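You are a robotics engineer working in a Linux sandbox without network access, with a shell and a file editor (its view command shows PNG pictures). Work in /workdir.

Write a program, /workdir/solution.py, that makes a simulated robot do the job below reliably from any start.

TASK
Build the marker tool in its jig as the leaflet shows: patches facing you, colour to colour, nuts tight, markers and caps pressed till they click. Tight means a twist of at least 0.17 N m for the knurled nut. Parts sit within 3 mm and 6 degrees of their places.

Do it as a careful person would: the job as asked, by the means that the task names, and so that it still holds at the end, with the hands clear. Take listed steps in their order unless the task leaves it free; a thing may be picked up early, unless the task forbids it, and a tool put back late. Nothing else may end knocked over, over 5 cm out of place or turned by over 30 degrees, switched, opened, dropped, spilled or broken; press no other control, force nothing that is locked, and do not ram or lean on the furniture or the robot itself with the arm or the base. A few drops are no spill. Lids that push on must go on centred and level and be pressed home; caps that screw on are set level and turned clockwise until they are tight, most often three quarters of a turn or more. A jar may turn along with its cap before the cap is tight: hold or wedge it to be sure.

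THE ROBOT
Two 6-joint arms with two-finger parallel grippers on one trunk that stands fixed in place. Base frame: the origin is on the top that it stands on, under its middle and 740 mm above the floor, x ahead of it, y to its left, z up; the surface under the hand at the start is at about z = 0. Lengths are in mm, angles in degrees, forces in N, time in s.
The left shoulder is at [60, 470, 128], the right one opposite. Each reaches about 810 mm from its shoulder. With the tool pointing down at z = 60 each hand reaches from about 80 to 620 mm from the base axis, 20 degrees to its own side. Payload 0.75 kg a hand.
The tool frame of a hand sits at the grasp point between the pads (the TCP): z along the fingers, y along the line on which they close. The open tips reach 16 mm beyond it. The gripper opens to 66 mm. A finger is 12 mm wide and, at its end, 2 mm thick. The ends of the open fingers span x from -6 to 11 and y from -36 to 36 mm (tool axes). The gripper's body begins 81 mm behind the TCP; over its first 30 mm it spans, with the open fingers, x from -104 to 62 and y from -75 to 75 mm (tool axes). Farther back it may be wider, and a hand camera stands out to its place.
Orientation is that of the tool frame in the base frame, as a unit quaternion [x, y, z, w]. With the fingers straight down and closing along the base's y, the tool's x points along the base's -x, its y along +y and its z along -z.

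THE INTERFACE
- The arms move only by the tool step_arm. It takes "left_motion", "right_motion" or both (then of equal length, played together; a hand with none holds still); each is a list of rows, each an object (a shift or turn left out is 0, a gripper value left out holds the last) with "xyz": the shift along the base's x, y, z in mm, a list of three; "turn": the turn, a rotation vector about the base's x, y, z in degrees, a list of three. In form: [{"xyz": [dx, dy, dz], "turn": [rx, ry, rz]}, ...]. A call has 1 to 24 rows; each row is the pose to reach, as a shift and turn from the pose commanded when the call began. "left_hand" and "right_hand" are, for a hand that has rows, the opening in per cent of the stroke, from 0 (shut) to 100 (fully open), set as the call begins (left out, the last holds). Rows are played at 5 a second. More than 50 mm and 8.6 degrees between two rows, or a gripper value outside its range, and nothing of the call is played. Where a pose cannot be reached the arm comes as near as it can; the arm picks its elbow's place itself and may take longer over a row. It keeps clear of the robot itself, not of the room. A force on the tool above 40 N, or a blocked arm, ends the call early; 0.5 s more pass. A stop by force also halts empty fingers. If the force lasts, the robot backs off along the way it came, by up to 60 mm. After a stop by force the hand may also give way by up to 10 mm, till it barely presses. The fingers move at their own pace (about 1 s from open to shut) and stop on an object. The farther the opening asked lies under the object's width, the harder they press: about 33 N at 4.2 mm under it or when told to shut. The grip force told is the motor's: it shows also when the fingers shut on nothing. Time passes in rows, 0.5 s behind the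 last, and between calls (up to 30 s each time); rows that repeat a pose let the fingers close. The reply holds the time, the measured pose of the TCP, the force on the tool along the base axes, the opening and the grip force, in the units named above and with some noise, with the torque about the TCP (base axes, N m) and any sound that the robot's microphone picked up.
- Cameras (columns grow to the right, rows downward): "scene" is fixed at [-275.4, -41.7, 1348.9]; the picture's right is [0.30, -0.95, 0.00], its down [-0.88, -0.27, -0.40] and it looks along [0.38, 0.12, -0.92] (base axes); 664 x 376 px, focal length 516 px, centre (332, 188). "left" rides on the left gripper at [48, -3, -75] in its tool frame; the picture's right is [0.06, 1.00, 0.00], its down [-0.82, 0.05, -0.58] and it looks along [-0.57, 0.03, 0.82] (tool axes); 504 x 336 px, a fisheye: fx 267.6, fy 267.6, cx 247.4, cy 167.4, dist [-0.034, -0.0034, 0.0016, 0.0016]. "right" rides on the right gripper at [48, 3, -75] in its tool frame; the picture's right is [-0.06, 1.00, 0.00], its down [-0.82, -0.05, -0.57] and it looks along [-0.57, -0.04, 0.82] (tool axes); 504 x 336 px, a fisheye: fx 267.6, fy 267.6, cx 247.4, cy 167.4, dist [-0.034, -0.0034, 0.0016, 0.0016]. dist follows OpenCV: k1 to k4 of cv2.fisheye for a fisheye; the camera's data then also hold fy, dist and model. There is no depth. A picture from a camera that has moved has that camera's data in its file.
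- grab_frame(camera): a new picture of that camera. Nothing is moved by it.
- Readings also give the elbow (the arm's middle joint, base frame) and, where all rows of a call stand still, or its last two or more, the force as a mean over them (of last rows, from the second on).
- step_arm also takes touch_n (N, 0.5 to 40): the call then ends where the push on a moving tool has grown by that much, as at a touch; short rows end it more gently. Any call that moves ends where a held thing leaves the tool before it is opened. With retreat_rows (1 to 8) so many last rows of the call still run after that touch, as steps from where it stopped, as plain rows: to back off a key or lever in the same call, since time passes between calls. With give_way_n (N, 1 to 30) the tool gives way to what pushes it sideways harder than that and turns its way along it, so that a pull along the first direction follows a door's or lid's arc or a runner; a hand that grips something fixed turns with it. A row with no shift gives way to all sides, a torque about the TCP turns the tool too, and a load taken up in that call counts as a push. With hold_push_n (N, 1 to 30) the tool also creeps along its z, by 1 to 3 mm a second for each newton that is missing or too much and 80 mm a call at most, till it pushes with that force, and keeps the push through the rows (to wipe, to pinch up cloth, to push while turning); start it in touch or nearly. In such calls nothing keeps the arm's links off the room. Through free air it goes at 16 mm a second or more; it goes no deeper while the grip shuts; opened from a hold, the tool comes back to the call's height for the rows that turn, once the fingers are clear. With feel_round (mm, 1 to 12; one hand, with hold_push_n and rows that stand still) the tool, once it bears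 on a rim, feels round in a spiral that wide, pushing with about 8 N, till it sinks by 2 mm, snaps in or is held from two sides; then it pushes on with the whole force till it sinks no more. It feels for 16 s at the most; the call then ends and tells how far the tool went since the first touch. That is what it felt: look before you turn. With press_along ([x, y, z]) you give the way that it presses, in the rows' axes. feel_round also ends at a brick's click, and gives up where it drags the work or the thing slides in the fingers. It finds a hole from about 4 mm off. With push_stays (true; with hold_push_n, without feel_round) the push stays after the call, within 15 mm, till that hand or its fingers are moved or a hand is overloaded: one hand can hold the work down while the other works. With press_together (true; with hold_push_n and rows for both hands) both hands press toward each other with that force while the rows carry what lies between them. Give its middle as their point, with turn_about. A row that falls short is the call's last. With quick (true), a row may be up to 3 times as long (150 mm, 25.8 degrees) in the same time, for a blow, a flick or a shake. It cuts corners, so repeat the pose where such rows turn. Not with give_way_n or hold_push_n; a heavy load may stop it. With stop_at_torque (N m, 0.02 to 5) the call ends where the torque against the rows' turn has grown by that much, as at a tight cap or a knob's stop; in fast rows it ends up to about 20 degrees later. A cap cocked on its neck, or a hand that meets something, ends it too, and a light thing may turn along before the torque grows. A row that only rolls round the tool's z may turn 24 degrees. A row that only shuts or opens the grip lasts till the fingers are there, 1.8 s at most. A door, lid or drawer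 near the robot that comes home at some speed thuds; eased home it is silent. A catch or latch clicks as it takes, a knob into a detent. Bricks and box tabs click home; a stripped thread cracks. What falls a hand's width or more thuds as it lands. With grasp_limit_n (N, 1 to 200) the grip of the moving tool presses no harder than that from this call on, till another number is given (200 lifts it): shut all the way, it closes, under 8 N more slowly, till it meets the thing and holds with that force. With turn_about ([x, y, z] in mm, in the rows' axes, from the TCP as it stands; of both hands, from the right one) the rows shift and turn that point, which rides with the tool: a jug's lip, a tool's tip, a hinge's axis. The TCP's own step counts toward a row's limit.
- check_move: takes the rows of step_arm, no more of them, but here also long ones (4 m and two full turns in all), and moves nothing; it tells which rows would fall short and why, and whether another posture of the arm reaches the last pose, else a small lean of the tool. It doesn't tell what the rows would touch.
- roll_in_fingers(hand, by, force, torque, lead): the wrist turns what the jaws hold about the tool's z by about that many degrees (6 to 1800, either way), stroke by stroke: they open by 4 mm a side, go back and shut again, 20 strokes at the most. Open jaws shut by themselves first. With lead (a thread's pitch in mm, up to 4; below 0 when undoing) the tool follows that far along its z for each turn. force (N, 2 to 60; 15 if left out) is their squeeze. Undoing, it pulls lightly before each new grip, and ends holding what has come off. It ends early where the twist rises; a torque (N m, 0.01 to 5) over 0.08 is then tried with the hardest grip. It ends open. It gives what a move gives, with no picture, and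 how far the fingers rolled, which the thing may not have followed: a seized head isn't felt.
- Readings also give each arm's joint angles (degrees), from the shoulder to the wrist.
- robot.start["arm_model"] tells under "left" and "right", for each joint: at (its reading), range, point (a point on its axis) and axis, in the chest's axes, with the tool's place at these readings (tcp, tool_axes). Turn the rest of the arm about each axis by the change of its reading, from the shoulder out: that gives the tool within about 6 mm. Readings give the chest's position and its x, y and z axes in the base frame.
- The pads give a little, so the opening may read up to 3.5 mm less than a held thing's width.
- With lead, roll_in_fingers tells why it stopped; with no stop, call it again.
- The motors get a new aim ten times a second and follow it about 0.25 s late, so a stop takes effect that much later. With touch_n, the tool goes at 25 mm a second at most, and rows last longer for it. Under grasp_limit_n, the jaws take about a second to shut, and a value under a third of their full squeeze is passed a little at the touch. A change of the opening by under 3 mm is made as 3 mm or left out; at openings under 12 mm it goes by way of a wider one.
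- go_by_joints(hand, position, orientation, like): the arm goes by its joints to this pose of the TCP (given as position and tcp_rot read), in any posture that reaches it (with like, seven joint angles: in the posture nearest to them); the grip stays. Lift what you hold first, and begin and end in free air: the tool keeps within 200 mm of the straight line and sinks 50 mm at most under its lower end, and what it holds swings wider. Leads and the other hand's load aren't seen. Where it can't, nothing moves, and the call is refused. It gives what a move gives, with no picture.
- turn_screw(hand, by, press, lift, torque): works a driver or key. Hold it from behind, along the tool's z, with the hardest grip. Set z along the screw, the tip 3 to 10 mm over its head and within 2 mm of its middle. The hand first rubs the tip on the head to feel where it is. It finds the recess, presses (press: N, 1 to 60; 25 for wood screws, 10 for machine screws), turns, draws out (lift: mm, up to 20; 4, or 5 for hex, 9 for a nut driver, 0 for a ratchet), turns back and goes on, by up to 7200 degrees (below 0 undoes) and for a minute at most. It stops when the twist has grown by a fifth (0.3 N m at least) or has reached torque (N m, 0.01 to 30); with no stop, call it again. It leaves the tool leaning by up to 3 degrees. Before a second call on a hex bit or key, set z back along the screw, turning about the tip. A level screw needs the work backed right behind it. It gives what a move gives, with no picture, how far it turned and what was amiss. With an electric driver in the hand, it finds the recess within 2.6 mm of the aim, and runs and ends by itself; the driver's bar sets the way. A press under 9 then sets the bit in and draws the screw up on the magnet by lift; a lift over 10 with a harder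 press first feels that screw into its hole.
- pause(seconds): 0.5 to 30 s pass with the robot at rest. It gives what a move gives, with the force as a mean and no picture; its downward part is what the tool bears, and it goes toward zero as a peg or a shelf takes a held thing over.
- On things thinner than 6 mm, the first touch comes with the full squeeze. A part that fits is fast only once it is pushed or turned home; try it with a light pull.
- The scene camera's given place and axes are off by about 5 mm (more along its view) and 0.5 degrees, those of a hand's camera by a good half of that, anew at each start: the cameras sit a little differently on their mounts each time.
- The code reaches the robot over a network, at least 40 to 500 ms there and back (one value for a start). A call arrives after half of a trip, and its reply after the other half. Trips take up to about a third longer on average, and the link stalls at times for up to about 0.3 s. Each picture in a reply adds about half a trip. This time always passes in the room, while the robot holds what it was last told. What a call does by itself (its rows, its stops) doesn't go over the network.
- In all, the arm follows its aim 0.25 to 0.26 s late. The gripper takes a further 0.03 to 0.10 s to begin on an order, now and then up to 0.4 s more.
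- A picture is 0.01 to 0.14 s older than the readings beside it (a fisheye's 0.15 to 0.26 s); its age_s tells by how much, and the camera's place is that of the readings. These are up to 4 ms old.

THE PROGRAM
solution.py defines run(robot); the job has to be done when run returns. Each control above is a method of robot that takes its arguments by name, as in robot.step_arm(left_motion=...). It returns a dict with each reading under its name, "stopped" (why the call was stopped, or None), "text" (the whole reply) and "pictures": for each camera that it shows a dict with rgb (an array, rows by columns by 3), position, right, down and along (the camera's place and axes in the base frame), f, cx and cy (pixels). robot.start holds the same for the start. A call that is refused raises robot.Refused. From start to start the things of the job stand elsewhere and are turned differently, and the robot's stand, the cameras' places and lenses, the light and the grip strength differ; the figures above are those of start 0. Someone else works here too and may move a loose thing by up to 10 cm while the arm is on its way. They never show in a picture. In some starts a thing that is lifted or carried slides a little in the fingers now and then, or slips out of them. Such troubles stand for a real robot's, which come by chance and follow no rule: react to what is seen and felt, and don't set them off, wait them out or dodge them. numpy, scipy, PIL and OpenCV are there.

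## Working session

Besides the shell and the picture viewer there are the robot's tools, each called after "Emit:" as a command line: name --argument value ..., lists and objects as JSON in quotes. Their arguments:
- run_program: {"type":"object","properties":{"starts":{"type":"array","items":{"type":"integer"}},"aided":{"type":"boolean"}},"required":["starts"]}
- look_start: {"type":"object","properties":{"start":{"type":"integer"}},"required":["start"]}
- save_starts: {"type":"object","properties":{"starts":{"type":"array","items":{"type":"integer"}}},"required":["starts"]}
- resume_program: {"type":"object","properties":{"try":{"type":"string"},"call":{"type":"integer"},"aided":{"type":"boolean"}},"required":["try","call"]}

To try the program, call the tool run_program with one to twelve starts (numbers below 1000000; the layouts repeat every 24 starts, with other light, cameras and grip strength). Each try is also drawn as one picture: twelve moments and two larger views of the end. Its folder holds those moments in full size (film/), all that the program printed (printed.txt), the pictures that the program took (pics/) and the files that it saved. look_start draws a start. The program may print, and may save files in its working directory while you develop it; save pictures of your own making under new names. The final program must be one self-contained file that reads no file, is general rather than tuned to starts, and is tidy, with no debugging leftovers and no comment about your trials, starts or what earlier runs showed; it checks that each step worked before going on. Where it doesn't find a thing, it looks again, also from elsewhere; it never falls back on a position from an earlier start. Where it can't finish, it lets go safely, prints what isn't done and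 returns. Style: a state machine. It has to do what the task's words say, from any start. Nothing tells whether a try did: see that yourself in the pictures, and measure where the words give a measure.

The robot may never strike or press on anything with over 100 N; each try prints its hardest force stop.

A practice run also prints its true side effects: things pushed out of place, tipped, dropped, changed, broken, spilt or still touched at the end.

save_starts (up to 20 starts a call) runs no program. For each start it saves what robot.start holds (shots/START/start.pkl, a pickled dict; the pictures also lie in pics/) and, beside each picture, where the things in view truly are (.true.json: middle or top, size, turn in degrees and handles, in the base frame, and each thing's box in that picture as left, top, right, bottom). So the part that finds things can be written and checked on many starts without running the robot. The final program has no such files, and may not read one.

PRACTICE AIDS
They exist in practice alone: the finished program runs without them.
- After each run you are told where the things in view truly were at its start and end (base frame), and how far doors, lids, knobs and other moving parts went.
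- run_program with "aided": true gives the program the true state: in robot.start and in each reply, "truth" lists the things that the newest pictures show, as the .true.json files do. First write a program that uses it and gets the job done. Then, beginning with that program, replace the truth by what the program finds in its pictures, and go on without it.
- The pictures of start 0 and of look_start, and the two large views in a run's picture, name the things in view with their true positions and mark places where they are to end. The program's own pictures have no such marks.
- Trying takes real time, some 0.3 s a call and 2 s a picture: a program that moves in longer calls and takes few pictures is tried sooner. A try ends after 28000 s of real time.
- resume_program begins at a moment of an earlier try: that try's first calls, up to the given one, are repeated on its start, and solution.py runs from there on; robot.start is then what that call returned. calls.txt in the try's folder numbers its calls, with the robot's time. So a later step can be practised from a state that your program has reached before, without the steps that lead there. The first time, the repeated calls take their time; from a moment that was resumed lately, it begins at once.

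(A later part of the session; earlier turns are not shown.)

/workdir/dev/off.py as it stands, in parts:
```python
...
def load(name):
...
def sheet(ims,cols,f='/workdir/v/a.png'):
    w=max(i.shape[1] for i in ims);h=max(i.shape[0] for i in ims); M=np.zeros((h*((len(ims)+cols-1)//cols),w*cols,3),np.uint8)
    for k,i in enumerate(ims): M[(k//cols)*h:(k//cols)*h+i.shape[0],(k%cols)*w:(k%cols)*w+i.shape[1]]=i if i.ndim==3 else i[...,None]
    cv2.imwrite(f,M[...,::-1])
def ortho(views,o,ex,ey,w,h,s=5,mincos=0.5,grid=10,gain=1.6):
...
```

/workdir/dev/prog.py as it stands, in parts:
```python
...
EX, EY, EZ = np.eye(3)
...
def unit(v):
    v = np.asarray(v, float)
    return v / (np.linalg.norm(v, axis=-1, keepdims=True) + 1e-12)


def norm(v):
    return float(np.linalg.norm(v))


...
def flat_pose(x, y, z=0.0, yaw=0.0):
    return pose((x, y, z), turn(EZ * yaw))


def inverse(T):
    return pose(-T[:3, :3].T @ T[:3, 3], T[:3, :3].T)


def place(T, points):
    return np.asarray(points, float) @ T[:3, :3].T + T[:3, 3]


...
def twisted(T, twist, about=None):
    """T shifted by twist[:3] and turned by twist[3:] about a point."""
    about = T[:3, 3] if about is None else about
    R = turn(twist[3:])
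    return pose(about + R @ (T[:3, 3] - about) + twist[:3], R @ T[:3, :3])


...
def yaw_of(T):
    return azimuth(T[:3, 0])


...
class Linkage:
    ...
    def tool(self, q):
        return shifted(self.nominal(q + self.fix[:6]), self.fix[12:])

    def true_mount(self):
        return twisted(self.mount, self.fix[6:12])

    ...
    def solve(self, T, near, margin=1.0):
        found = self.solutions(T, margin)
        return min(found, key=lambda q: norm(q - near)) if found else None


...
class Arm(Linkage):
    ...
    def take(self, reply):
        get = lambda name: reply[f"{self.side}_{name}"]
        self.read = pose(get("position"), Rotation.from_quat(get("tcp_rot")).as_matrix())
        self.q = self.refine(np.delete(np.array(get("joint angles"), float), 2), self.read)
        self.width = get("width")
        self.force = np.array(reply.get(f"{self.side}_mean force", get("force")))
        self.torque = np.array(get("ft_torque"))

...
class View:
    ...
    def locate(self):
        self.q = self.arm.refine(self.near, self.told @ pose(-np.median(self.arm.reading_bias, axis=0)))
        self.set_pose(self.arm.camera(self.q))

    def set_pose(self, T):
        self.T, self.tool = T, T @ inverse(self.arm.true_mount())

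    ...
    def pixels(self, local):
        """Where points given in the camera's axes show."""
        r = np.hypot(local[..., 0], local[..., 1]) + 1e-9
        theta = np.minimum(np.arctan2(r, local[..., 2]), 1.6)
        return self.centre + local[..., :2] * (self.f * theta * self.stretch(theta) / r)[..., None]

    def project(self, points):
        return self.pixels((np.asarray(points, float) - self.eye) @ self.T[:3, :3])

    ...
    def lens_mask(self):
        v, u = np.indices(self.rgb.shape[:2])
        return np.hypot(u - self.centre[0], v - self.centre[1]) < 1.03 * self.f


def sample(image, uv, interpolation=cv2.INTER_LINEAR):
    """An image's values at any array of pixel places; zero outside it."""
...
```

View /workdir/v/a.png

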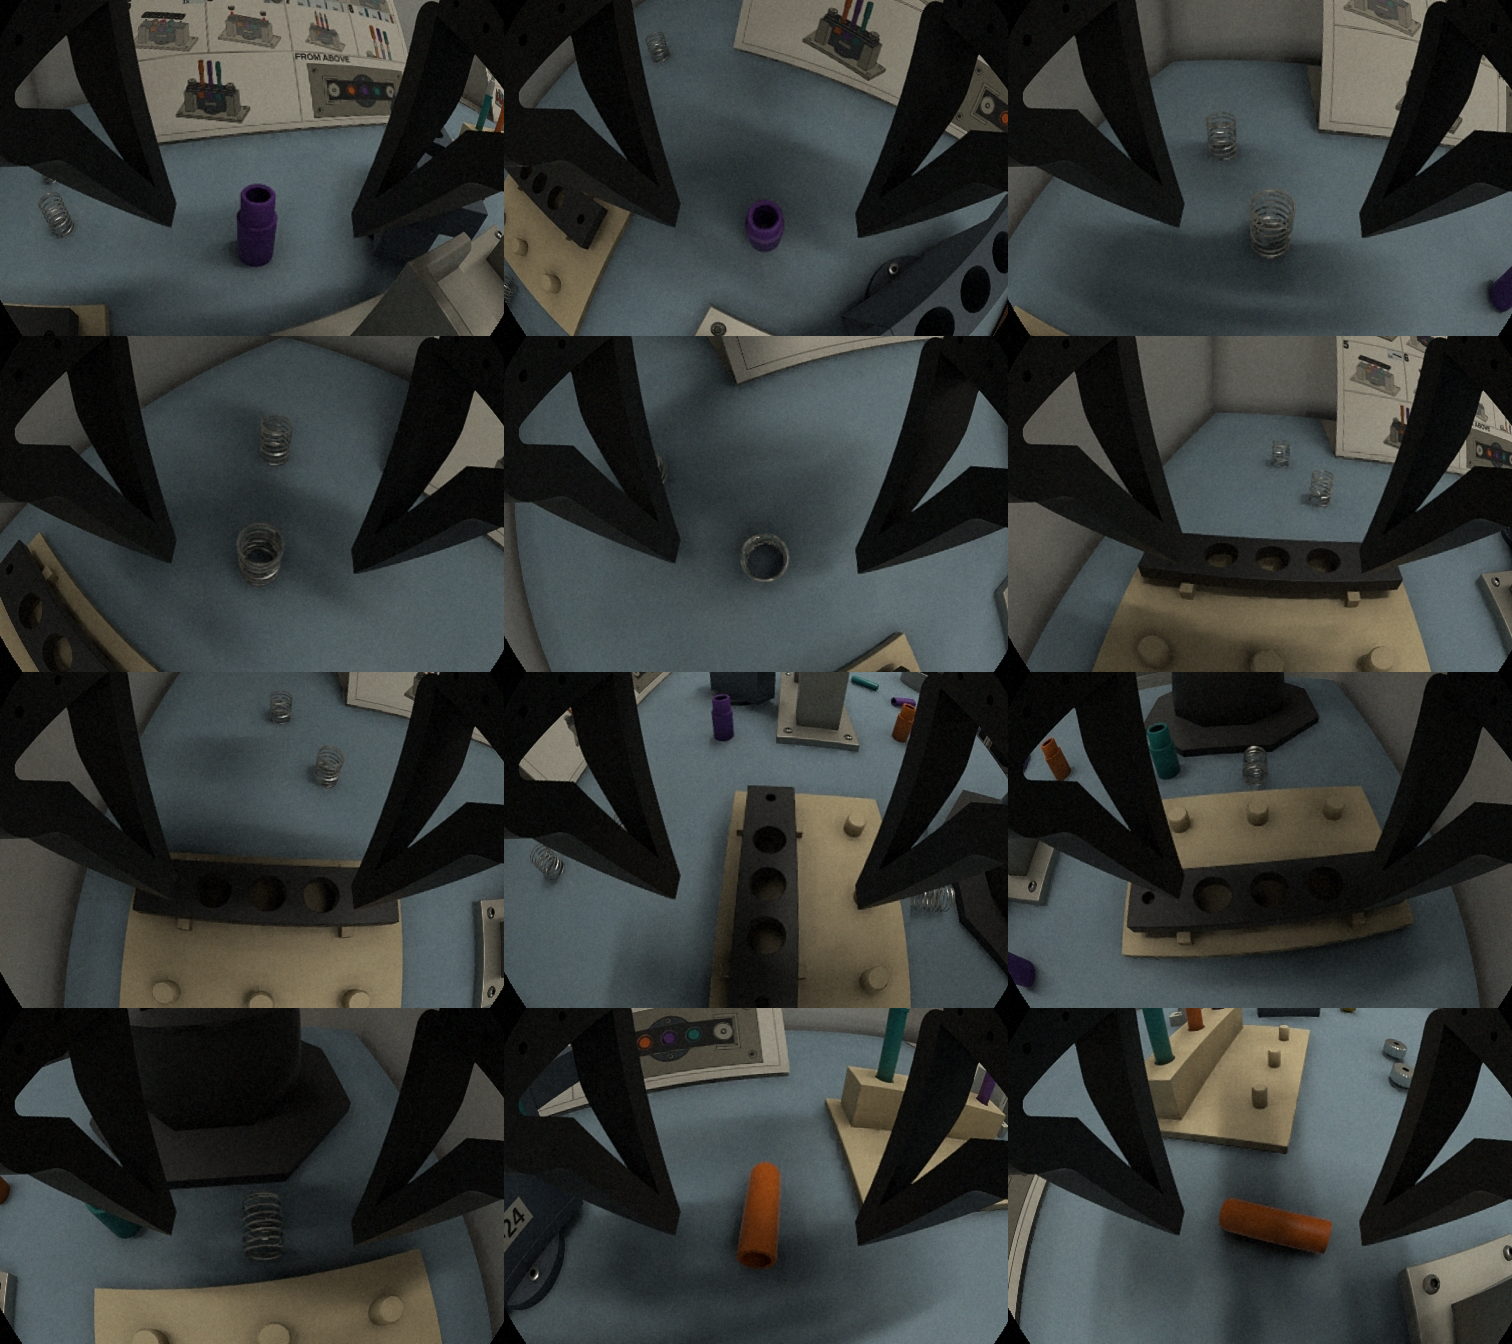

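View /workdir/v/b.png

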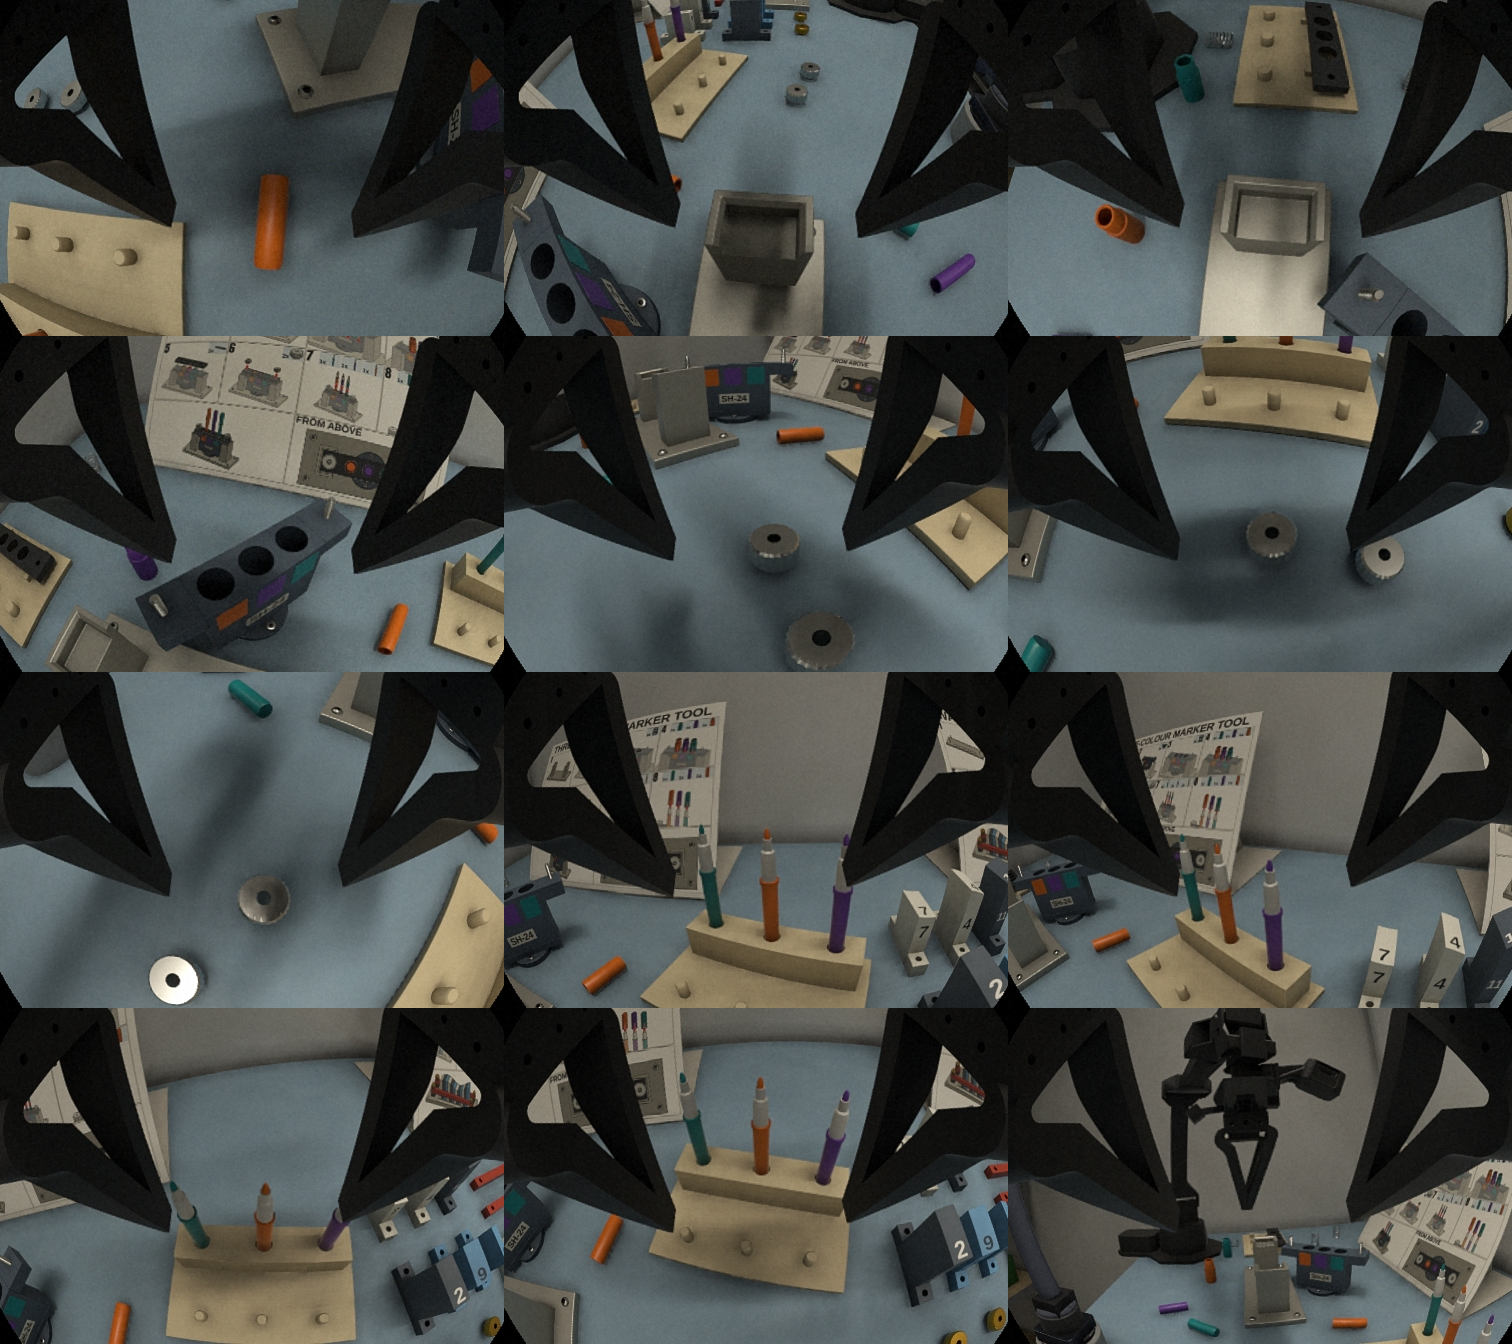

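```bash
cd /workdir/dev; cat >> off.py <<'E'
def load19():
    arms,views,D=load('009_start19'); fixes,Ts=pickle.load(open('/workdir/dev/c19.pkl','rb'))
    for a,f in zip(arms,fixes): a.fix[:]=f
    for v in views: v.locate()
    for v,T in zip(views,Ts): v.set_pose(T)
    return arms,views,D
def crop(v,p,r=45,s=4,gain=1.7):
    u=v.project(p) if len(p)==3 else np.array(p); M=np.array([[-s,0,(r+u[0])*s],[0,-s,(r+u[1])*s]])
    A=cv2.warpAffine(v.rgb,M,(2*r*s,2*r*s),flags=cv2.INTER_CUBIC)
    return (255*np.clip(A*gain/255,0,1)**0.75).astype(np.uint8),M
E
cat > t3.py <<'E'
from off import *
arms,views,D=load19()
o=np.array([5,0,1])
L=[(20,(372,315,25)),(21,(372,315,25)),(22,(417,457,15)),(23,(417,457,15)),(24,(417,457,15)),(29,(193,495,10)),(36,(247,-46,8)),(37,(247,-46,8)),(39,(418,-76,108)),(39,(418,-76,50)),(35,(316,247,85)),(28,(310,563,26))]
sheet([crop(views[i],np.array(p)+o)[0] for i,p in L],4)
E
python3 t3.py
```

```text
(no output)
```

View /workdir/v/a.png

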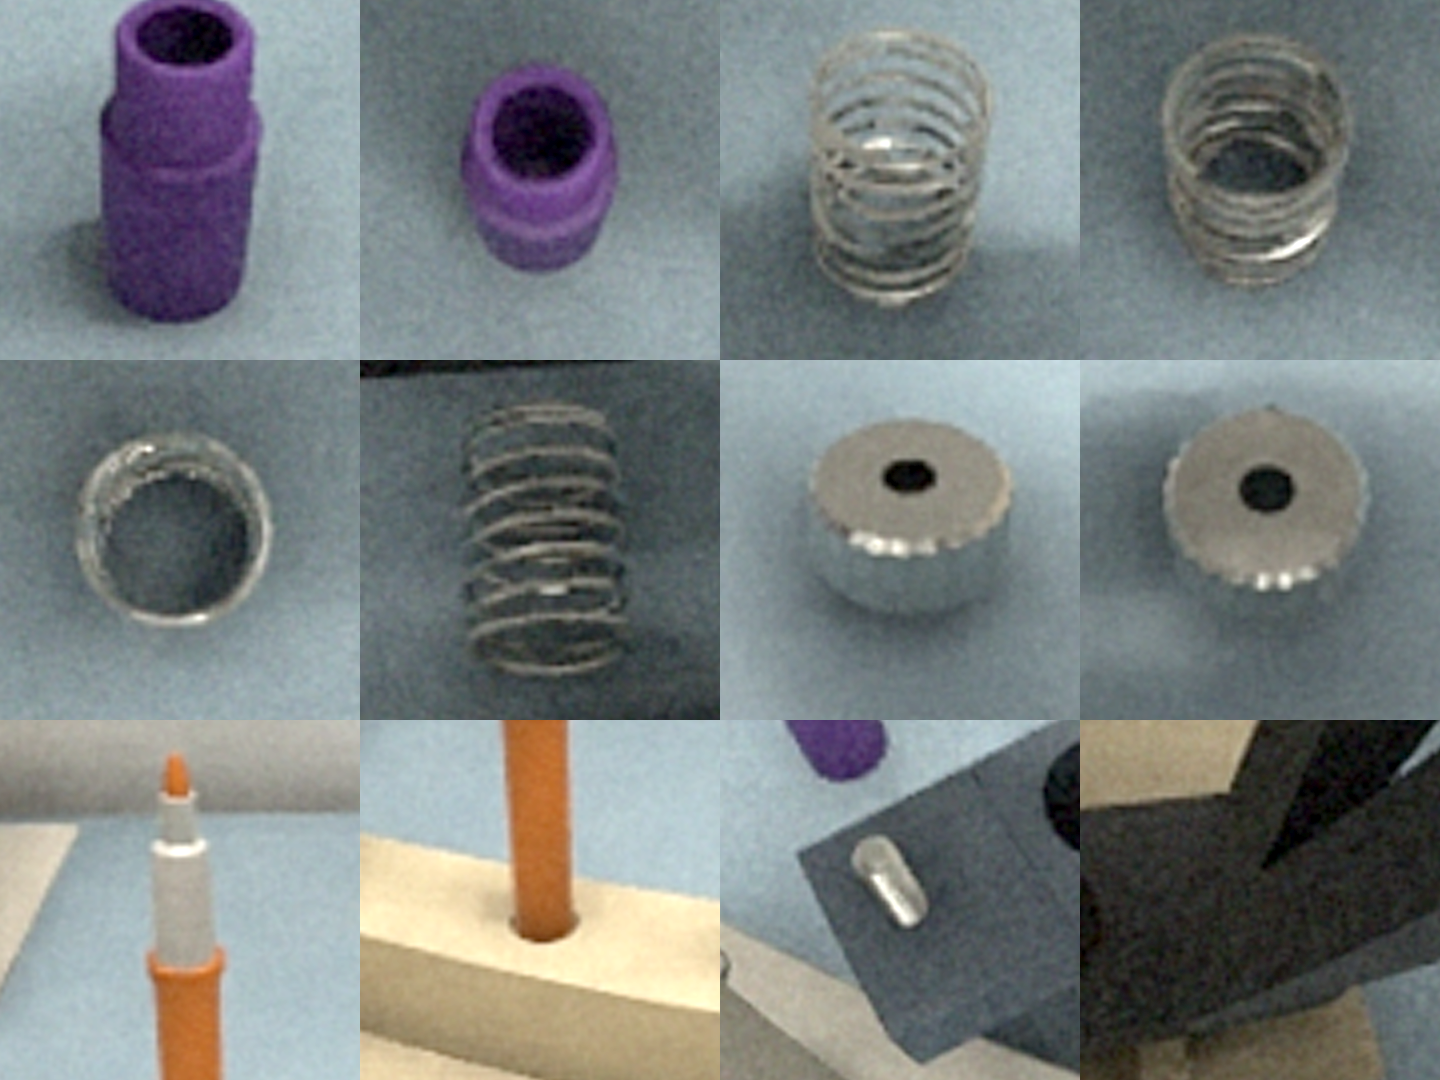

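```bash
cd /workdir/dev; cat > t4.py <<'E'
from off import *
arms,views,D=load19()
print(len(views),[(i,v.arm.side,v.width) for i,v in enumerate(views) if i>41])
L=arms[0]
# left poses at each side view
Q={}
for n,(c,k,r) in enumerate(D['log']):
    if 'left_position' in r: L.take(r)
    Q[n+1]=L.q.copy()
ims=[]
for i in (43,44,45,47):
    v=views[i]; T=L.tool(Q[v.call]); 
    n=T[:3,:3].T@unit(v.eye-T[:3,3]); print(i,n)
    if abs(n[1])>abs(n[0]): ex=T[:3,0]; o=place(T,(0,np.sign(n[1])*33,-70))
    else: ex=T[:3,1]; o=place(T,(0,0,-70))
    print(' right is',T[:3,:3].T@ex)
    ims.append(ortho([v],o,ex,-T[:3,2],240,200,s=3,mincos=-2,gain=3.5))
sheet(ims,2)
E
python3 t4.py
```

```text
55 [(42, 'right', 65.9), (43, 'right', 65.9), (44, 'right', 65.9), (45, 'right', 65.9), (46, 'right', 65.9), (47, 'right', 65.9), (48, 'left', 0.0), (49, 'left', 8.1), (50, 'left', 15.9), (51, 'left', 24.0), (52, 'left', 35.9), (53, 'left', 50.0), (54, 'left', 65.9)]
43 [ 0.03 -0.99 -0.12]
 right is [1. 0. 0.]
44 [-0.67 -0.74 -0.11]
 right is [1. 0. 0.]
45 [-0.99 -0.05 -0.11]
 right is [-0.  1. -0.]
47 [-0.06  0.99 -0.1 ]
 right is [1. 0. 0.]
```

View /workdir/v/a.png

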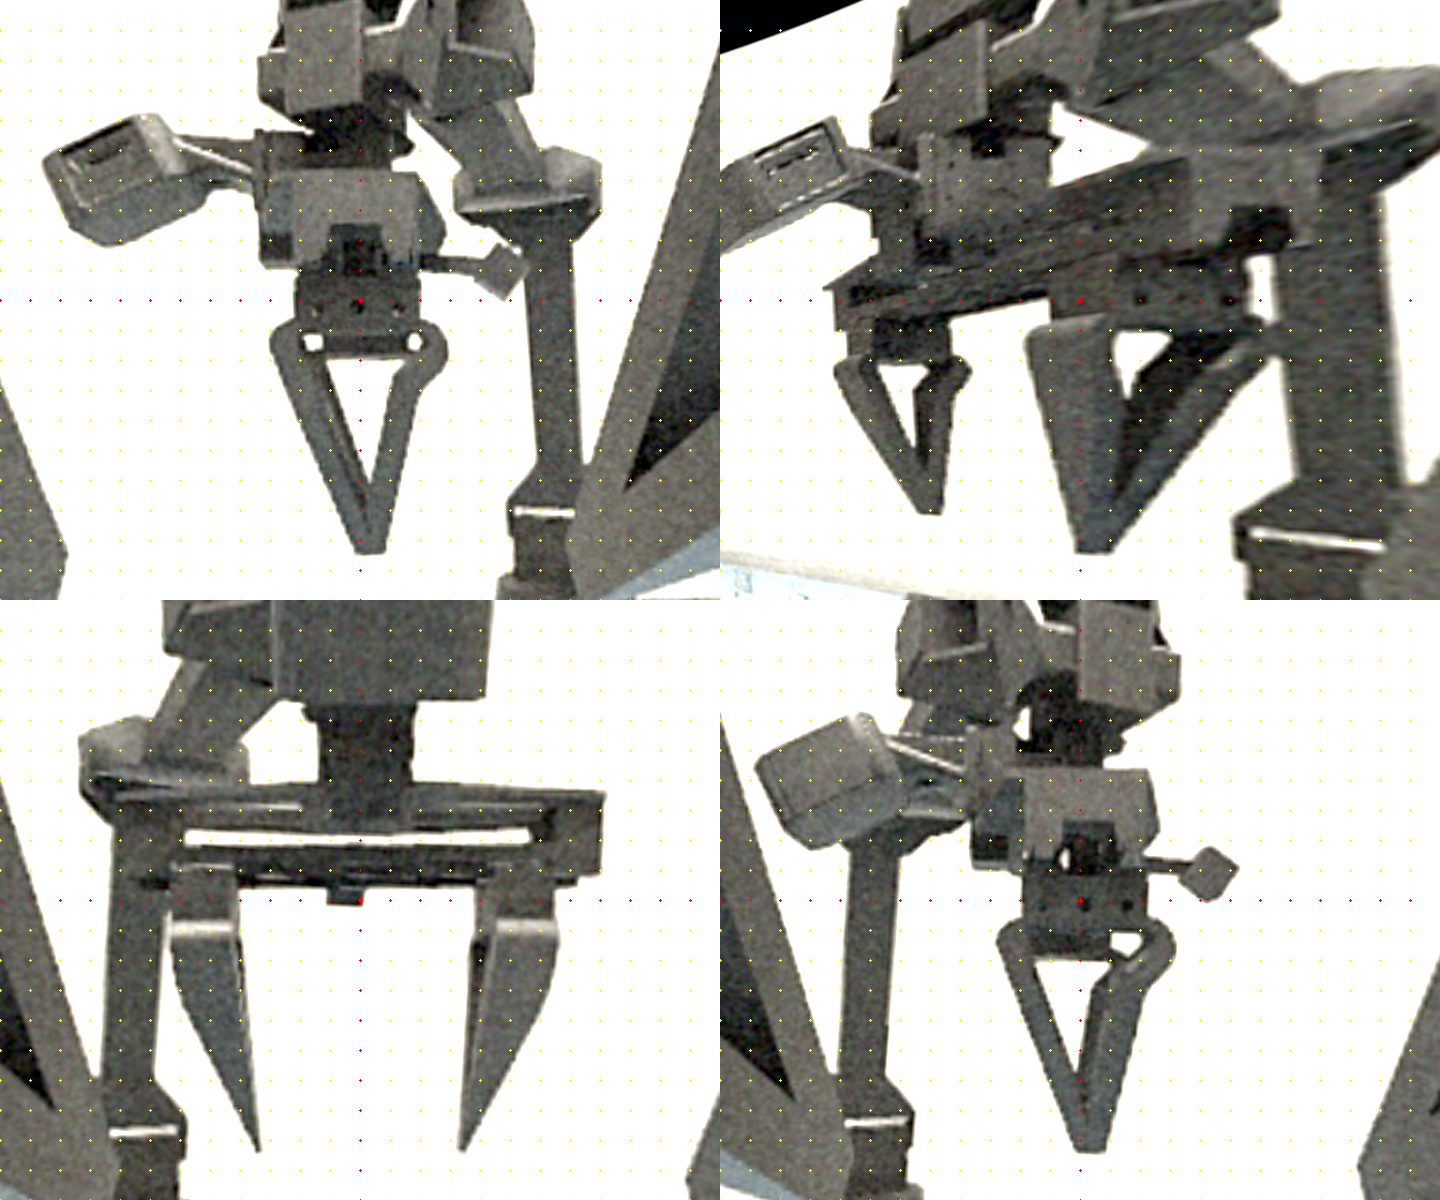

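```bash
cd /workdir
cat > src/d_shapes.py <<'E'


# -------------------------------------------------------------------- shapes

EDGE_STEP = 1.0


def stroke(a, b):
    """Points and directions along a straight edge."""
    a, b = np.array(a, float), np.array(b, float)
    count = max(1, round(norm(b - a) / EDGE_STEP))
    return np.c_[a + (b - a) * ((np.arange(count) + 0.5) / count)[:, None], np.tile(unit(b - a), (count, 1))]


def ring(z, r, x=0.0, y=0.0):
    a = np.linspace(0, 2 * np.pi, max(12, round(2 * np.pi * r / EDGE_STEP)), endpoint=False)
    return np.c_[x + r * np.cos(a), y + r * np.sin(a), z + 0 * a, -np.sin(a), np.cos(a), 0 * a]


def outline(*corners):
    return np.vstack([stroke(a, b) for a, b in zip(corners, corners[1:] + corners[:1])])


def box_edges(x0, x1, y0, y1, z0, z1):
    corners = [(x0, y0), (x1, y0), (x1, y1), (x0, y1)]
    return np.vstack([outline(*[(x, y, z) for x, y in corners]) for z in (z0, z1)]
                     + [stroke((x, y, z0), (x, y, z1)) for x, y in corners])


class Shape:
    """Boxes (x0, x1, y0, y1, z0, z1), cylinders (x, y, z0, z1, r) and further edges drawn on them."""

    def __init__(self, boxes=(), rounds=(), marks=(), clear=False):
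        self.boxes = np.array(boxes, float).reshape(-1, 3, 2)
        self.rounds = np.array(rounds, float).reshape(-1, 5)
        self.clear = clear
        edges = [box_edges(*b) for b in boxes] + [ring(z, r, x, y) for x, y, z0, z1, r in rounds for z in (z0, z1)]
        edges = np.vstack(edges)
        side = unit(np.cross(edges[:, 3:], np.where(np.abs(edges[:, 5:]) > 0.5, EX, EZ)))
        up = np.cross(edges[:, 3:], side)
        inside = sum(self.distance(edges[:, :3] + 0.2 * (a * side + b * up)) < 0 for a in (-1, 1) for b in (-1, 1))
        self.edges = np.vstack([edges[(inside % 2 == 1) & (not clear)]] + list(marks))
        self.middle = (edges[:, :3].min(0) + edges[:, :3].max(0)) / 2
        self.radius = np.linalg.norm(edges[:, :3] - self.middle, axis=1).max()
        self.hull = edges[inside < 4][::5, :3]

    def distance(self, points):
        """Signed distance of points from the solid."""
        p, parts = points[..., None, :], []
        if len(self.boxes):
            out = np.maximum(self.boxes[..., 0] - p, p - self.boxes[..., 1])
            parts.append(np.sqrt((np.maximum(out, 0) ** 2).sum(-1)) + np.minimum(out.max(-1), 0))
        if len(self.rounds):
            x, y, z0, z1, r = self.rounds.T
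            a, b = np.hypot(p[..., 0] - x, p[..., 1] - y) - r, np.maximum(z0 - p[..., 2], p[..., 2] - z1)
            parts.append(np.hypot(np.maximum(a, 0), np.maximum(b, 0)) + np.minimum(np.maximum(a, b), 0))
        return np.concatenate(parts, -1).min(-1)

    def hides(self, eye, points, margin=-0.3):
        """Whether the solid, grown by a margin, stands between an eye and each point."""
        hidden = np.zeros(len(points), bool)
        if self.clear:
            return hidden
        d = (points - eye + 1e-7)[:, None]
        if len(self.boxes):
            a, b = (self.boxes[..., 0] - margin - eye) / d, (self.boxes[..., 1] + margin - eye) / d
            first, last = np.minimum(a, b).max(-1), np.maximum(a, b).min(-1)
            hidden |= ((first < last) & (first < 1) & (last > 0)).any(1)
        if len(self.rounds):
            x, y, z0, z1, r = self.rounds.T
            ex, ey, dx, dy, dz = eye[0] - x, eye[1] - y, d[..., 0], d[..., 1], d[..., 2]
            dd = dx * dx + dy * dy
            mid = -(ex * dx + ey * dy) / dd
            half = np.sqrt(np.maximum(mid * mid - (ex * ex + ey * ey - (r + margin) ** 2) / dd, 0))
            a, b = (z0 - margin - eye[2]) / dz, (z1 + margin - eye[2]) / dz
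            first, last = np.maximum(mid - half, np.minimum(a, b)), np.minimum(mid + half, np.maximum(a, b))
            hidden |= ((first < last) & (first < 1) & (last > 0)).any(1)
        return hidden

    def seen_edges(self, eye, stride=1):
        """The edges and the outlines of the cylinders that an eye can see."""
        edges = [self.edges]
        for x, y, z0, z1, r in self.rounds:
            far, toward = math.hypot(eye[0] - x, eye[1] - y), math.atan2(eye[1] - y, eye[0] - x)
            for a in (toward + math.acos(r / far), toward - math.acos(r / far)) if far > 1.5 * r else ():
                edges.append(stroke(*[(x + r * math.cos(a), y + r * math.sin(a), z) for z in (z0, z1)]))
        edges = np.vstack(edges)[::stride]
        return edges[~self.hides(eye, edges[:, :3])]


def turned_shape(*steps, marks=()):
    """A part turned about its z axis, from steps (z0, z1, r)."""
    return Shape(rounds=[(0, 0, *step) for step in steps], marks=marks)


class Thing:
    def __init__(self, kind, shape, T=None, colour=None):
        self.kind, self.shape, self.T, self.colour = kind, shape, T, colour

    def __str__(self):
        return f"{self.colour} {self.kind}" if self.colour else self.kind

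    @property
    def middle(self):
        return place(self.T, self.shape.middle)

    @property
    def axis(self):
        return self.T[:3, 2]

    def distance(self, points):
        return self.shape.distance(place(inverse(self.T), points))

    def hides(self, eye, points, margin=1.0):
        back = inverse(self.T)
        return self.shape.hides(place(back, eye), place(back, points), margin)


# The hand, in the tool's axes. A finger's sections: z, x from, x to, inner face, outer face.
FINGER = np.array([[15.5, -2.5, 9, 0, 2], [-30, -20, 21, 1.5, 22], [-55, -30, 30, 3, 24], [-80, -22, 22, 3, 24]])
HAND_BALLS = np.array([(x, y, -94, 19) for x in (-18, 12) for y in range(-60, 61, 20)]
                      + [(50, 0, -79, 14), (-86, 0, -108, 29), (-66, 0, -110, 29), (0, 0, -125, 34),
                         (0, -22, -160, 40), (0, 22, -160, 40), (0, 0, -200, 48)], float)


def finger_points(width, heights, across=(0, 0.5, 1)):
    """Points on both fingers' faces."""
    x0, x1, inner, outer = (np.interp(-np.asarray(heights), -FINGER[:, 0], FINGER[:, k]) for k in (1, 2, 3, 4))
    return np.array([np.vstack([np.c_[x0 + t * (x1 - x0), side * (width / 2 + face), heights]
                                for t in across for face in (inner, outer)]) for side in (-1, 1)])
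E
cat > src/e_fit.py <<'E'


# ------------------------------------------------------------- fitting edges

def open_mask(view):
    """The pixels that show neither the fingers nor the lens's rim."""
    if "open" not in view.cache:
        mask = view.lens_mask().astype(np.uint8)
        back = inverse(view.arm.true_mount())
        for finger in finger_points(view.width, np.linspace(15.5, -68, 20), (0, 0.5, 1)):
            uv = view.pixels(place(back, finger))
            for a in range(19):
                cv2.fillConvexPoly(mask, cv2.convexHull(np.vstack([uv[a::20], uv[a + 1::20]]).astype(np.int32)), 0)
        view.cache["open"] = cv2.erode(mask, np.ones((7, 7)), borderType=cv2.BORDER_CONSTANT, borderValue=0)
    return view.cache["open"]


def in_sight(view, points, others=(), margin=1.0):
    """Where points show in a view, and which of them nothing hides."""
    uv = view.project(points)
    seen = sample(open_mask(view), uv, cv2.INTER_NEAREST) > 0
    for other in others:
        if seen.any() and lies_between(other, view.eye, points[seen]):
            seen[seen] = ~other.hides(view.eye, points[seen], margin)
    return uv, seen


def lies_between(thing, eye, points):
    reach, to = points - eye, thing.middle - eye
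    along = np.clip(reach @ to / (reach ** 2).sum(1), 0, 1)
    return ((reach * along[:, None] - to) ** 2).sum(1).min() < (thing.shape.radius + 3) ** 2


def edge_map(view, blur=0.0):
    """How strong an edge each pixel has, in units of the grain, as a vector of twice its direction."""
    if ("edges", 0.0) not in view.cache:
        rgb = view.rgb.astype(np.float32)
        grey = rgb.mean(2, keepdims=True)
        image = cv2.GaussianBlur(grey + 1.6 * (rgb - grey), (0, 0), 0.7)
        gx, gy = cv2.Scharr(image, -1, 1, 0), cv2.Scharr(image, -1, 0, 1)
        field = np.dstack([(gx * gx - gy * gy).sum(2), 2 * (gx * gy).sum(2)])
        grain = np.percentile(np.hypot(field[..., 0], field[..., 1])[open_mask(view) > 0], 35)
        view.cache["edges", 0.0] = field / np.float32(grain)
    if ("edges", blur) not in view.cache:
        field = cv2.GaussianBlur(view.cache["edges", 0.0], (0, 0), 0.8)
        field *= (open_mask(view) / (np.hypot(field[..., 0], field[..., 1]) + 8))[..., None]
        view.cache["edges", blur] = cv2.GaussianBlur(field, (0, 0), blur)
    return view.cache["edges", blur]


def edge_samples(view, shape, T, others=(), spacing=2.5):
    """A shape's visible edge points: where they are, where they show, and the normals there."""
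    eye = place(inverse(T), view.eye)
    edges = shape.seen_edges(eye, max(1, int(spacing * norm(eye - shape.middle) / view.f / EDGE_STEP)))
    points = place(T, edges[:, :3])
    uv, seen = in_sight(view, points, others)
    points, uv = points[seen], uv[seen]
    along = view.project(points + 0.1 * edges[seen, 3:] @ T[:3, :3].T) - uv
    long = np.hypot(*along.T) > 0.03 * view.f / norm(eye - shape.middle)
    return points[long], uv[long], unit(along[long, ::-1] * (1, -1))


def across(field, uv, normals):
    """The strength of the edges at uv that lie across the normals."""
    values = sample(field, uv)
    nx, ny = normals[..., 0], normals[..., 1]
    return values[..., 0] * (nx * nx - ny * ny) + values[..., 1] * 2 * nx * ny


def nearest_edges(view, uv, normals, reach, wire=False):
    """For each sample, the distance along its normal to the likeliest edge, and how clear that is."""
    steps = np.arange(-math.ceil(2 * reach) - 2, math.ceil(2 * reach) + 3.0)
    places = uv[:, None] + steps[:, None] * normals[:, None]
    along = normals[:, None, ::-1] * (1.0, -1.0)
    strength = np.maximum(sum(across(edge_map(view), places + k * along, normals[:, None]) for k in (-1, 0, 1)) / 3, 0)
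    if wire:
        strength = ndimage.gaussian_filter1d(strength, 1.3, axis=1)
    strength = np.sqrt(strength) * sample(open_mask(view), places, cv2.INTER_NEAREST)
    before, here, after = strength[:, :-2], strength[:, 1:-1], strength[:, 2:]
    peak = (here >= before) & (here > after)
    offset = steps[1:-1] + np.clip(0.5 * (after - before) / np.maximum(2 * here - before - after, 1e-6), -0.5, 0.5)
    clear = peak * here ** 2 / (here ** 2 + 10) * (0.5 + 0.5 * here / (here.max(1, keepdims=True) + 1e-6))
    best = (np.arange(len(uv)), (clear * np.exp(-0.5 * (offset / reach) ** 2)).argmax(1))
    return offset[best], clear[best]


def fit_edges(shape, T, views, spread, others=(), reaches=(4, 3, 2, 1.5, 1, 1), axes=None, about=None):
    """Moves a shape from T until its edges lie on those of the views.

    spread is how far T may be off: shift and turn about the given axes.
    Returns the pose, and the share of its edges that were found.
    """
    axes = np.kron(np.eye(2), np.eye(3) if axes is None else axes)
    about = place(T, shape.middle if about is None else about)
    first, moved, share = T, np.zeros(6), 0.0
    for reach in reaches:
        A, b = np.diag(np.asarray(spread, float) ** -2), -moved / np.square(spread)
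        found = count = 0
        for view in views:
            points, uv, normals = edge_samples(view, shape, T, others)
            if len(points) < 4:
                continue
            offset, clear = nearest_edges(view, uv, normals, reach, shape.clear)
            shift = np.stack([((view.project(points + 0.01 * e) - uv) * normals).sum(1) * 100 for e in np.eye(3)], 1)
            J = np.c_[shift, np.radians(np.cross(points - about - axes[:3, :3] @ moved[:3], shift))] @ axes
            weight = clear / (1 + (offset / reach) ** 2) ** 2
            weight *= 2 / reach / (1 + weight.sum() / 150)
            A += J.T @ (J * weight[:, None])
            b += J.T @ (weight * offset)
            found, count = found + (clear * np.exp(-0.5 * (offset / 0.9) ** 2)).sum(), count + len(points)
        moved += np.linalg.solve(A, b)
        T, share = twisted(first, axes @ moved, about), found / (count + 10)
    return T, share
E
cat > dev/dims.py <<'E'
from off import *
def overlay(v,shape,T,r=None,s=4,others=(),gain=1.7,c=None):
    c=place(T,shape.middle) if c is None else c
    r=r or int(shape.radius*v.f/norm(v.eye-c)*1.1+6)
    A,M=crop(v,c,r,s,gain); P,uv,n=edge_samples(v,shape,T,others)
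    for p in uv@M[:,:2].T+M[:,2]: cv2.circle(A,(int(p[0]*4),int(p[1]*4)),3,(255,255,0),-1,shift=2)
    return A
def fitdims(make,p,insts,sig=1.5,iters=(2,1.5,1.2,1,1,.8,.8),pspread=None):
    """insts: list of [T,views,spread,others]; p dict of params. Joint fit by numeric derivatives."""
    keys=list(p); p=dict(p); p0=dict(p)
    for reach in iters:
        sh=make(**p); N=len(keys); A=np.eye(N+6*len(insts))*0; b=np.zeros(len(A))
        alt=[make(**{**p,k:p[k]+0.2}) for k in keys]
        for j,I in enumerate(insts):
            T,views,spread,others=I[:4]; ab=place(T,sh.middle); A[N+6*j:N+6*j+6,N+6*j:N+6*j+6]+=np.diag(np.array(spread,float)**-2*10)
            for v in views:
                P,uv,n=edge_samples(v,sh,T,others,1.5)
                if len(P)<4: continue
                off,cl=nearest_edges(v,uv,n,reach,sh.clear)
                shift=np.stack([((v.project(P+0.01*e)-uv)*n).sum(1)*100 for e in np.eye(3)],1)
                J=np.zeros((len(P),len(A))); J[:,N+6*j:N+6*j+6]=np.c_[shift,np.radians(np.cross(P-ab,shift))]
                from scipy.spatial import cKDTree
                eye=place(inverse(T),v.eye)
                for k,s2 in enumerate(alt):
                    hid=s2.hides; s2.hides=lambda e,q,m=0:np.zeros(len(q),bool); E=s2.seen_edges(eye); del s2.hides
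                    Q=place(T,E[:,:3]); d,i=cKDTree(Q).query(P); D=E[i,3:]@T[:3,:3].T; dv=Q[i]-P; dv-=D*(dv*D).sum(1,keepdims=True)
                    g=(dv*shift).sum(1)/0.2; J[:,k]=np.where(np.linalg.norm(dv,axis=1)>0.06,g,0)*(d<0.8)
                w=cl/(1+(off/reach)**2)**2*0.3
                A+=J.T@(J*w[:,None]); b+=J.T@(w*off)
        A[:N,:N]+=np.eye(N)/sig**2; b[:N]-=np.array([p[k]-p0[k] for k in keys])/sig**2
        x=np.linalg.solve(A,b)
        for k,key in enumerate(keys): p[key]+=x[k]
        for j,I in enumerate(insts): I[0]=twisted(I[0],x[N+6*j:N+6*j+6],place(I[0],sh.middle))
    sd=np.sqrt(np.diag(np.linalg.inv(A)))
    print(' '.join(f'{k}={p[k]:.2f}({sd[i]:.2f})' for i,k in enumerate(keys)))
    for I in insts: print('  pose',I[0][:3,3],'yaw %.2f'%yaw_of(I[0]),'axis',np.degrees(I[0][:3,2]))
    return p
def near(views,p,d): return [v for v in views if norm(v.eye-p)<d]
E
cat > dev/t5.py <<'E'
from dims import *
arms,views,D=load19()
ims=[]
for i in (48,50,51,52,54,36):
    v=views[i]; A=(255*np.clip(v.rgb*2/255,0,1)**.7).astype(np.uint8); m=open_mask(v); A[(m==0)&(cv2.dilate(m,np.ones((3,3)))>0)]=(255,255,0); ims.append(A[::-1,::-1])
sheet(ims,3)
views=views[:43]
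def plunger(zs=34,r=11,rn=9,rs=6.2,h=50): return turned_shape((0,zs,r),(zs,h,rn),marks=[ring(h,rs)])
insts=[]
for p in ((372,315),(182,417),(157,275)):
    T=flat_pose(p[0]+5,p[1],1); V=near(views,T[:3,3],330)
    T,s=fit_edges(plunger(),T,V,(5,5,2,.1,.1,.1)); print(T[:3,3],s,len(V)); insts.append([T,V,(5,5,5,.01,.01,.01),()])
p=fitdims(plunger,dict(zs=34,r=11,rn=9,rs=6.2,h=50),insts)
sheet([cv2.resize(overlay(views[i],plunger(**p),insts[0][0]),(450,450)) for i in (20,21,22)],3,'/workdir/v/b.png')
E
cd dev; python3 t5.py
```

```text
[377.1  315.32   2.59] 0.5725122249554888 18
[187.37 416.19   2.23] 0.5853301498612731 13
[162.44 274.39   2.62] 0.6637358257662817 17
zs=32.50(0.37) r=10.92(0.06) rn=8.94(0.09) rs=6.13(0.11) h=47.85(0.30)
  pose [377.02 315.33   4.92] yaw -0.00 axis [-0.03 -0.04 57.3 ]
  pose [187.48 416.31   3.59] yaw 0.00 axis [ 0.01 -0.01 57.3 ]
  pose [162.44 274.38   3.85] yaw 0.00 axis [ 0.05 -0.01 57.3 ]
```

View /workdir/v/a.png

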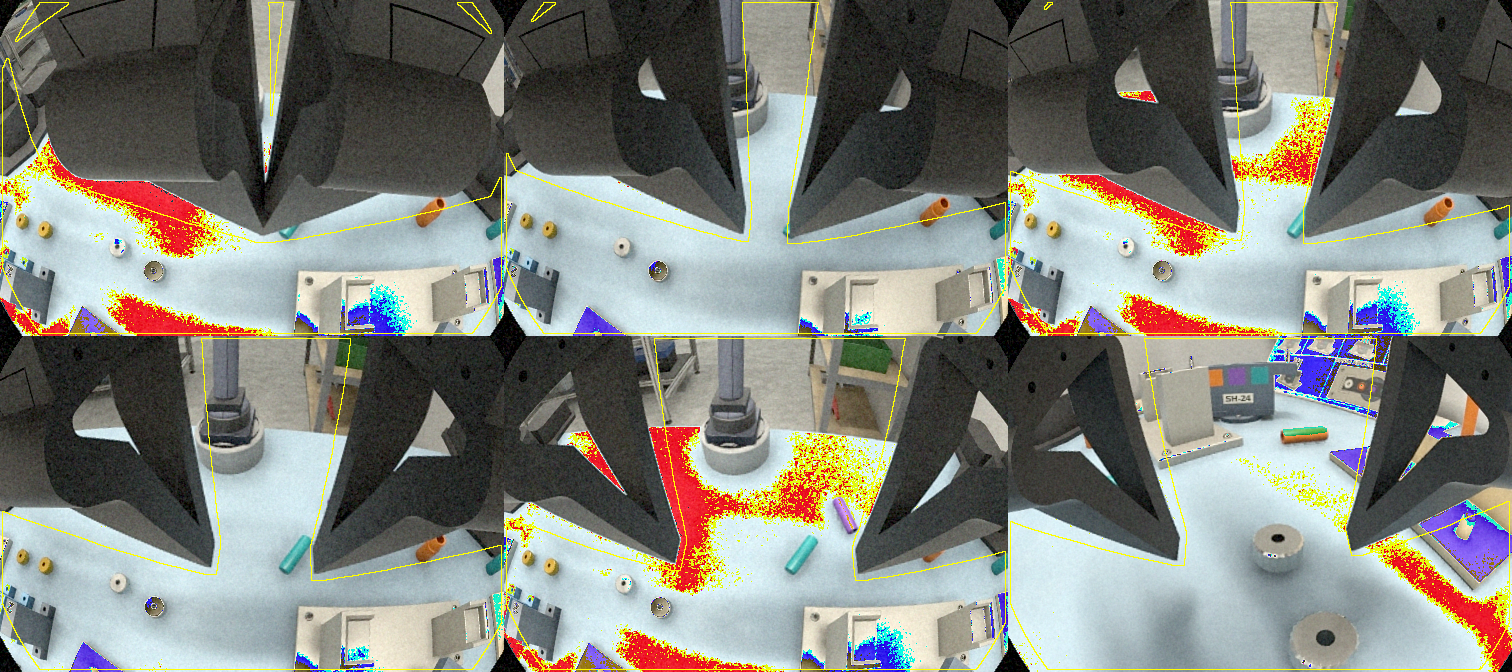

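View /workdir/v/b.png

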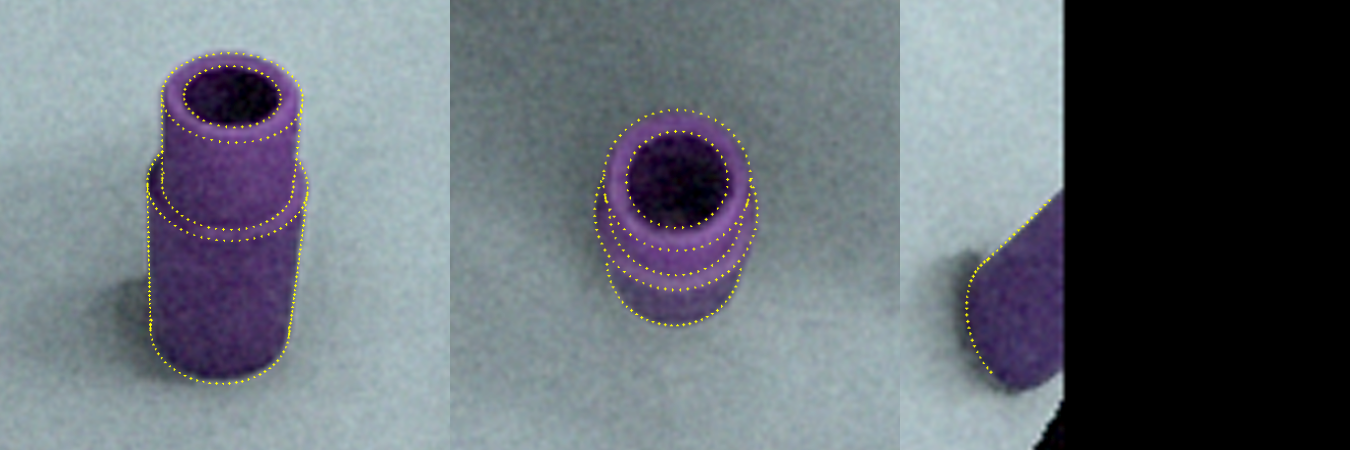

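```bash
cd /workdir/dev; cat > t6.py <<'E'
from dims import *
arms,views,D=load19(); views=views[:43]
def housing(L=78,w=17,zf=66,zt=80,bl=46,bw=17,zb=10,rd=30,zd=4,rb=11.6,pb=30,ps=66,rs=3,zs=98,pw=11.5,p0=52,p1=77):
    return Shape([(-L,L,-w,w,zf,zt),(-bl,bl,-w,w,zb,zf)],[(0,0,0,zd,rd),(-ps,0,zt,zs,rs),(ps,0,zt,zs,rs)],
      [ring(zt,rb,x) for x in(-pb,0,pb)]+[outline((x-pw,-w,p0),(x+pw,-w,p0),(x+pw,-w,p1),(x-pw,-w,p1)) for x in(-pb,0,pb)])
def jig(L=109,w=44,zb=10,p0=56,p1=85,pw=24,zf=74,zr=82,kw=18,kl=79,sx=98,sy=33,sr=4.5):
    B=[(-L,L,-w,w,0,zb)]
    for s in(-1,1):
        B+=[(*sorted((s*p0,s*p1)),-pw,pw,zb,zf),(*sorted((s*kl,s*p1)),-pw,pw,zf,zr),(*sorted((s*p0,s*kl)),-pw,-kw,zf,zr),(*sorted((s*p0,s*kl)),kw,pw,zf,zr)]
    return Shape(B,(),[ring(zb,sr,a*sx,b*sy) for a in(-1,1) for b in(-1,1)])
H=Thing('h',housing(),flat_pose(373,206,2,-38)); J=Thing('j',jig(),flat_pose(274.5,215,2,90))
for t,o in((H,J),(J,H)):
    t.T,s=fit_edges(t.shape,t.T,near(views,t.middle,400),(5,5,3,.1,.1,3),[o]); print(s,t.T[:3,3],yaw_of(t.T))
import inspect
df=lambda f,skip=():{k:v.default for k,v in inspect.signature(f).parameters.items() if k not in skip}
I=[[H.T,near(views,H.middle,400),(5,5,5,.2,.2,3),[J]]]; p=fitdims(housing,df(housing,('bw','zt')),I); H.shape=housing(**p); H.T=I[0][0]
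I=[[J.T,near(views,J.middle,400),(5,5,5,.2,.2,3),[H]]]; p=fitdims(jig,df(jig,('zb',)),I); J.shape=jig(**p); J.T=I[0][0]
ims=[overlay(views[i],H.shape,H.T,r=125,s=3,others=[J]) for i in(35,36)]+[overlay(views[33],J.shape,J.T,r=75,s=5,c=place(J.T,(-70,0,70))),overlay(views[34],J.shape,J.T,r=75,s=5,c=place(J.T,(70,0,70)))]
sheet(ims,2)
E
python3 t6.py
```

```text
0.6275479979569009 [373.81 205.75   3.47] -37.58407069382881
0.6167580444867442 [275.33 214.53   3.28] 89.9820061351707
L=77.85(0.07) w=16.95(0.03) zf=64.68(0.18) bl=46.58(0.12) zb=8.26(0.16) rd=29.85(0.07) zd=0.75(0.18) rb=11.23(0.04) pb=29.99(0.07) ps=65.95(0.15) rs=2.03(0.09) zs=98.47(0.37) pw=11.36(0.13) p0=51.22(0.23) p1=75.67(0.27)
  pose [373.76 205.88   3.84] yaw -37.64 axis [-0.17  0.14 57.3 ]
L=109.52(0.07) w=44.10(0.04) p0=56.09(0.06) p1=84.89(0.07) pw=23.75(0.05) zf=74.65(0.20) zr=84.42(0.13) kw=17.36(0.07) kl=78.21(0.09) sx=98.15(0.13) sy=33.02(0.12) sr=4.75(0.09)
  pose [275.3  214.61   3.15] yaw 90.03 axis [-0.05  0.17 57.3 ]
```

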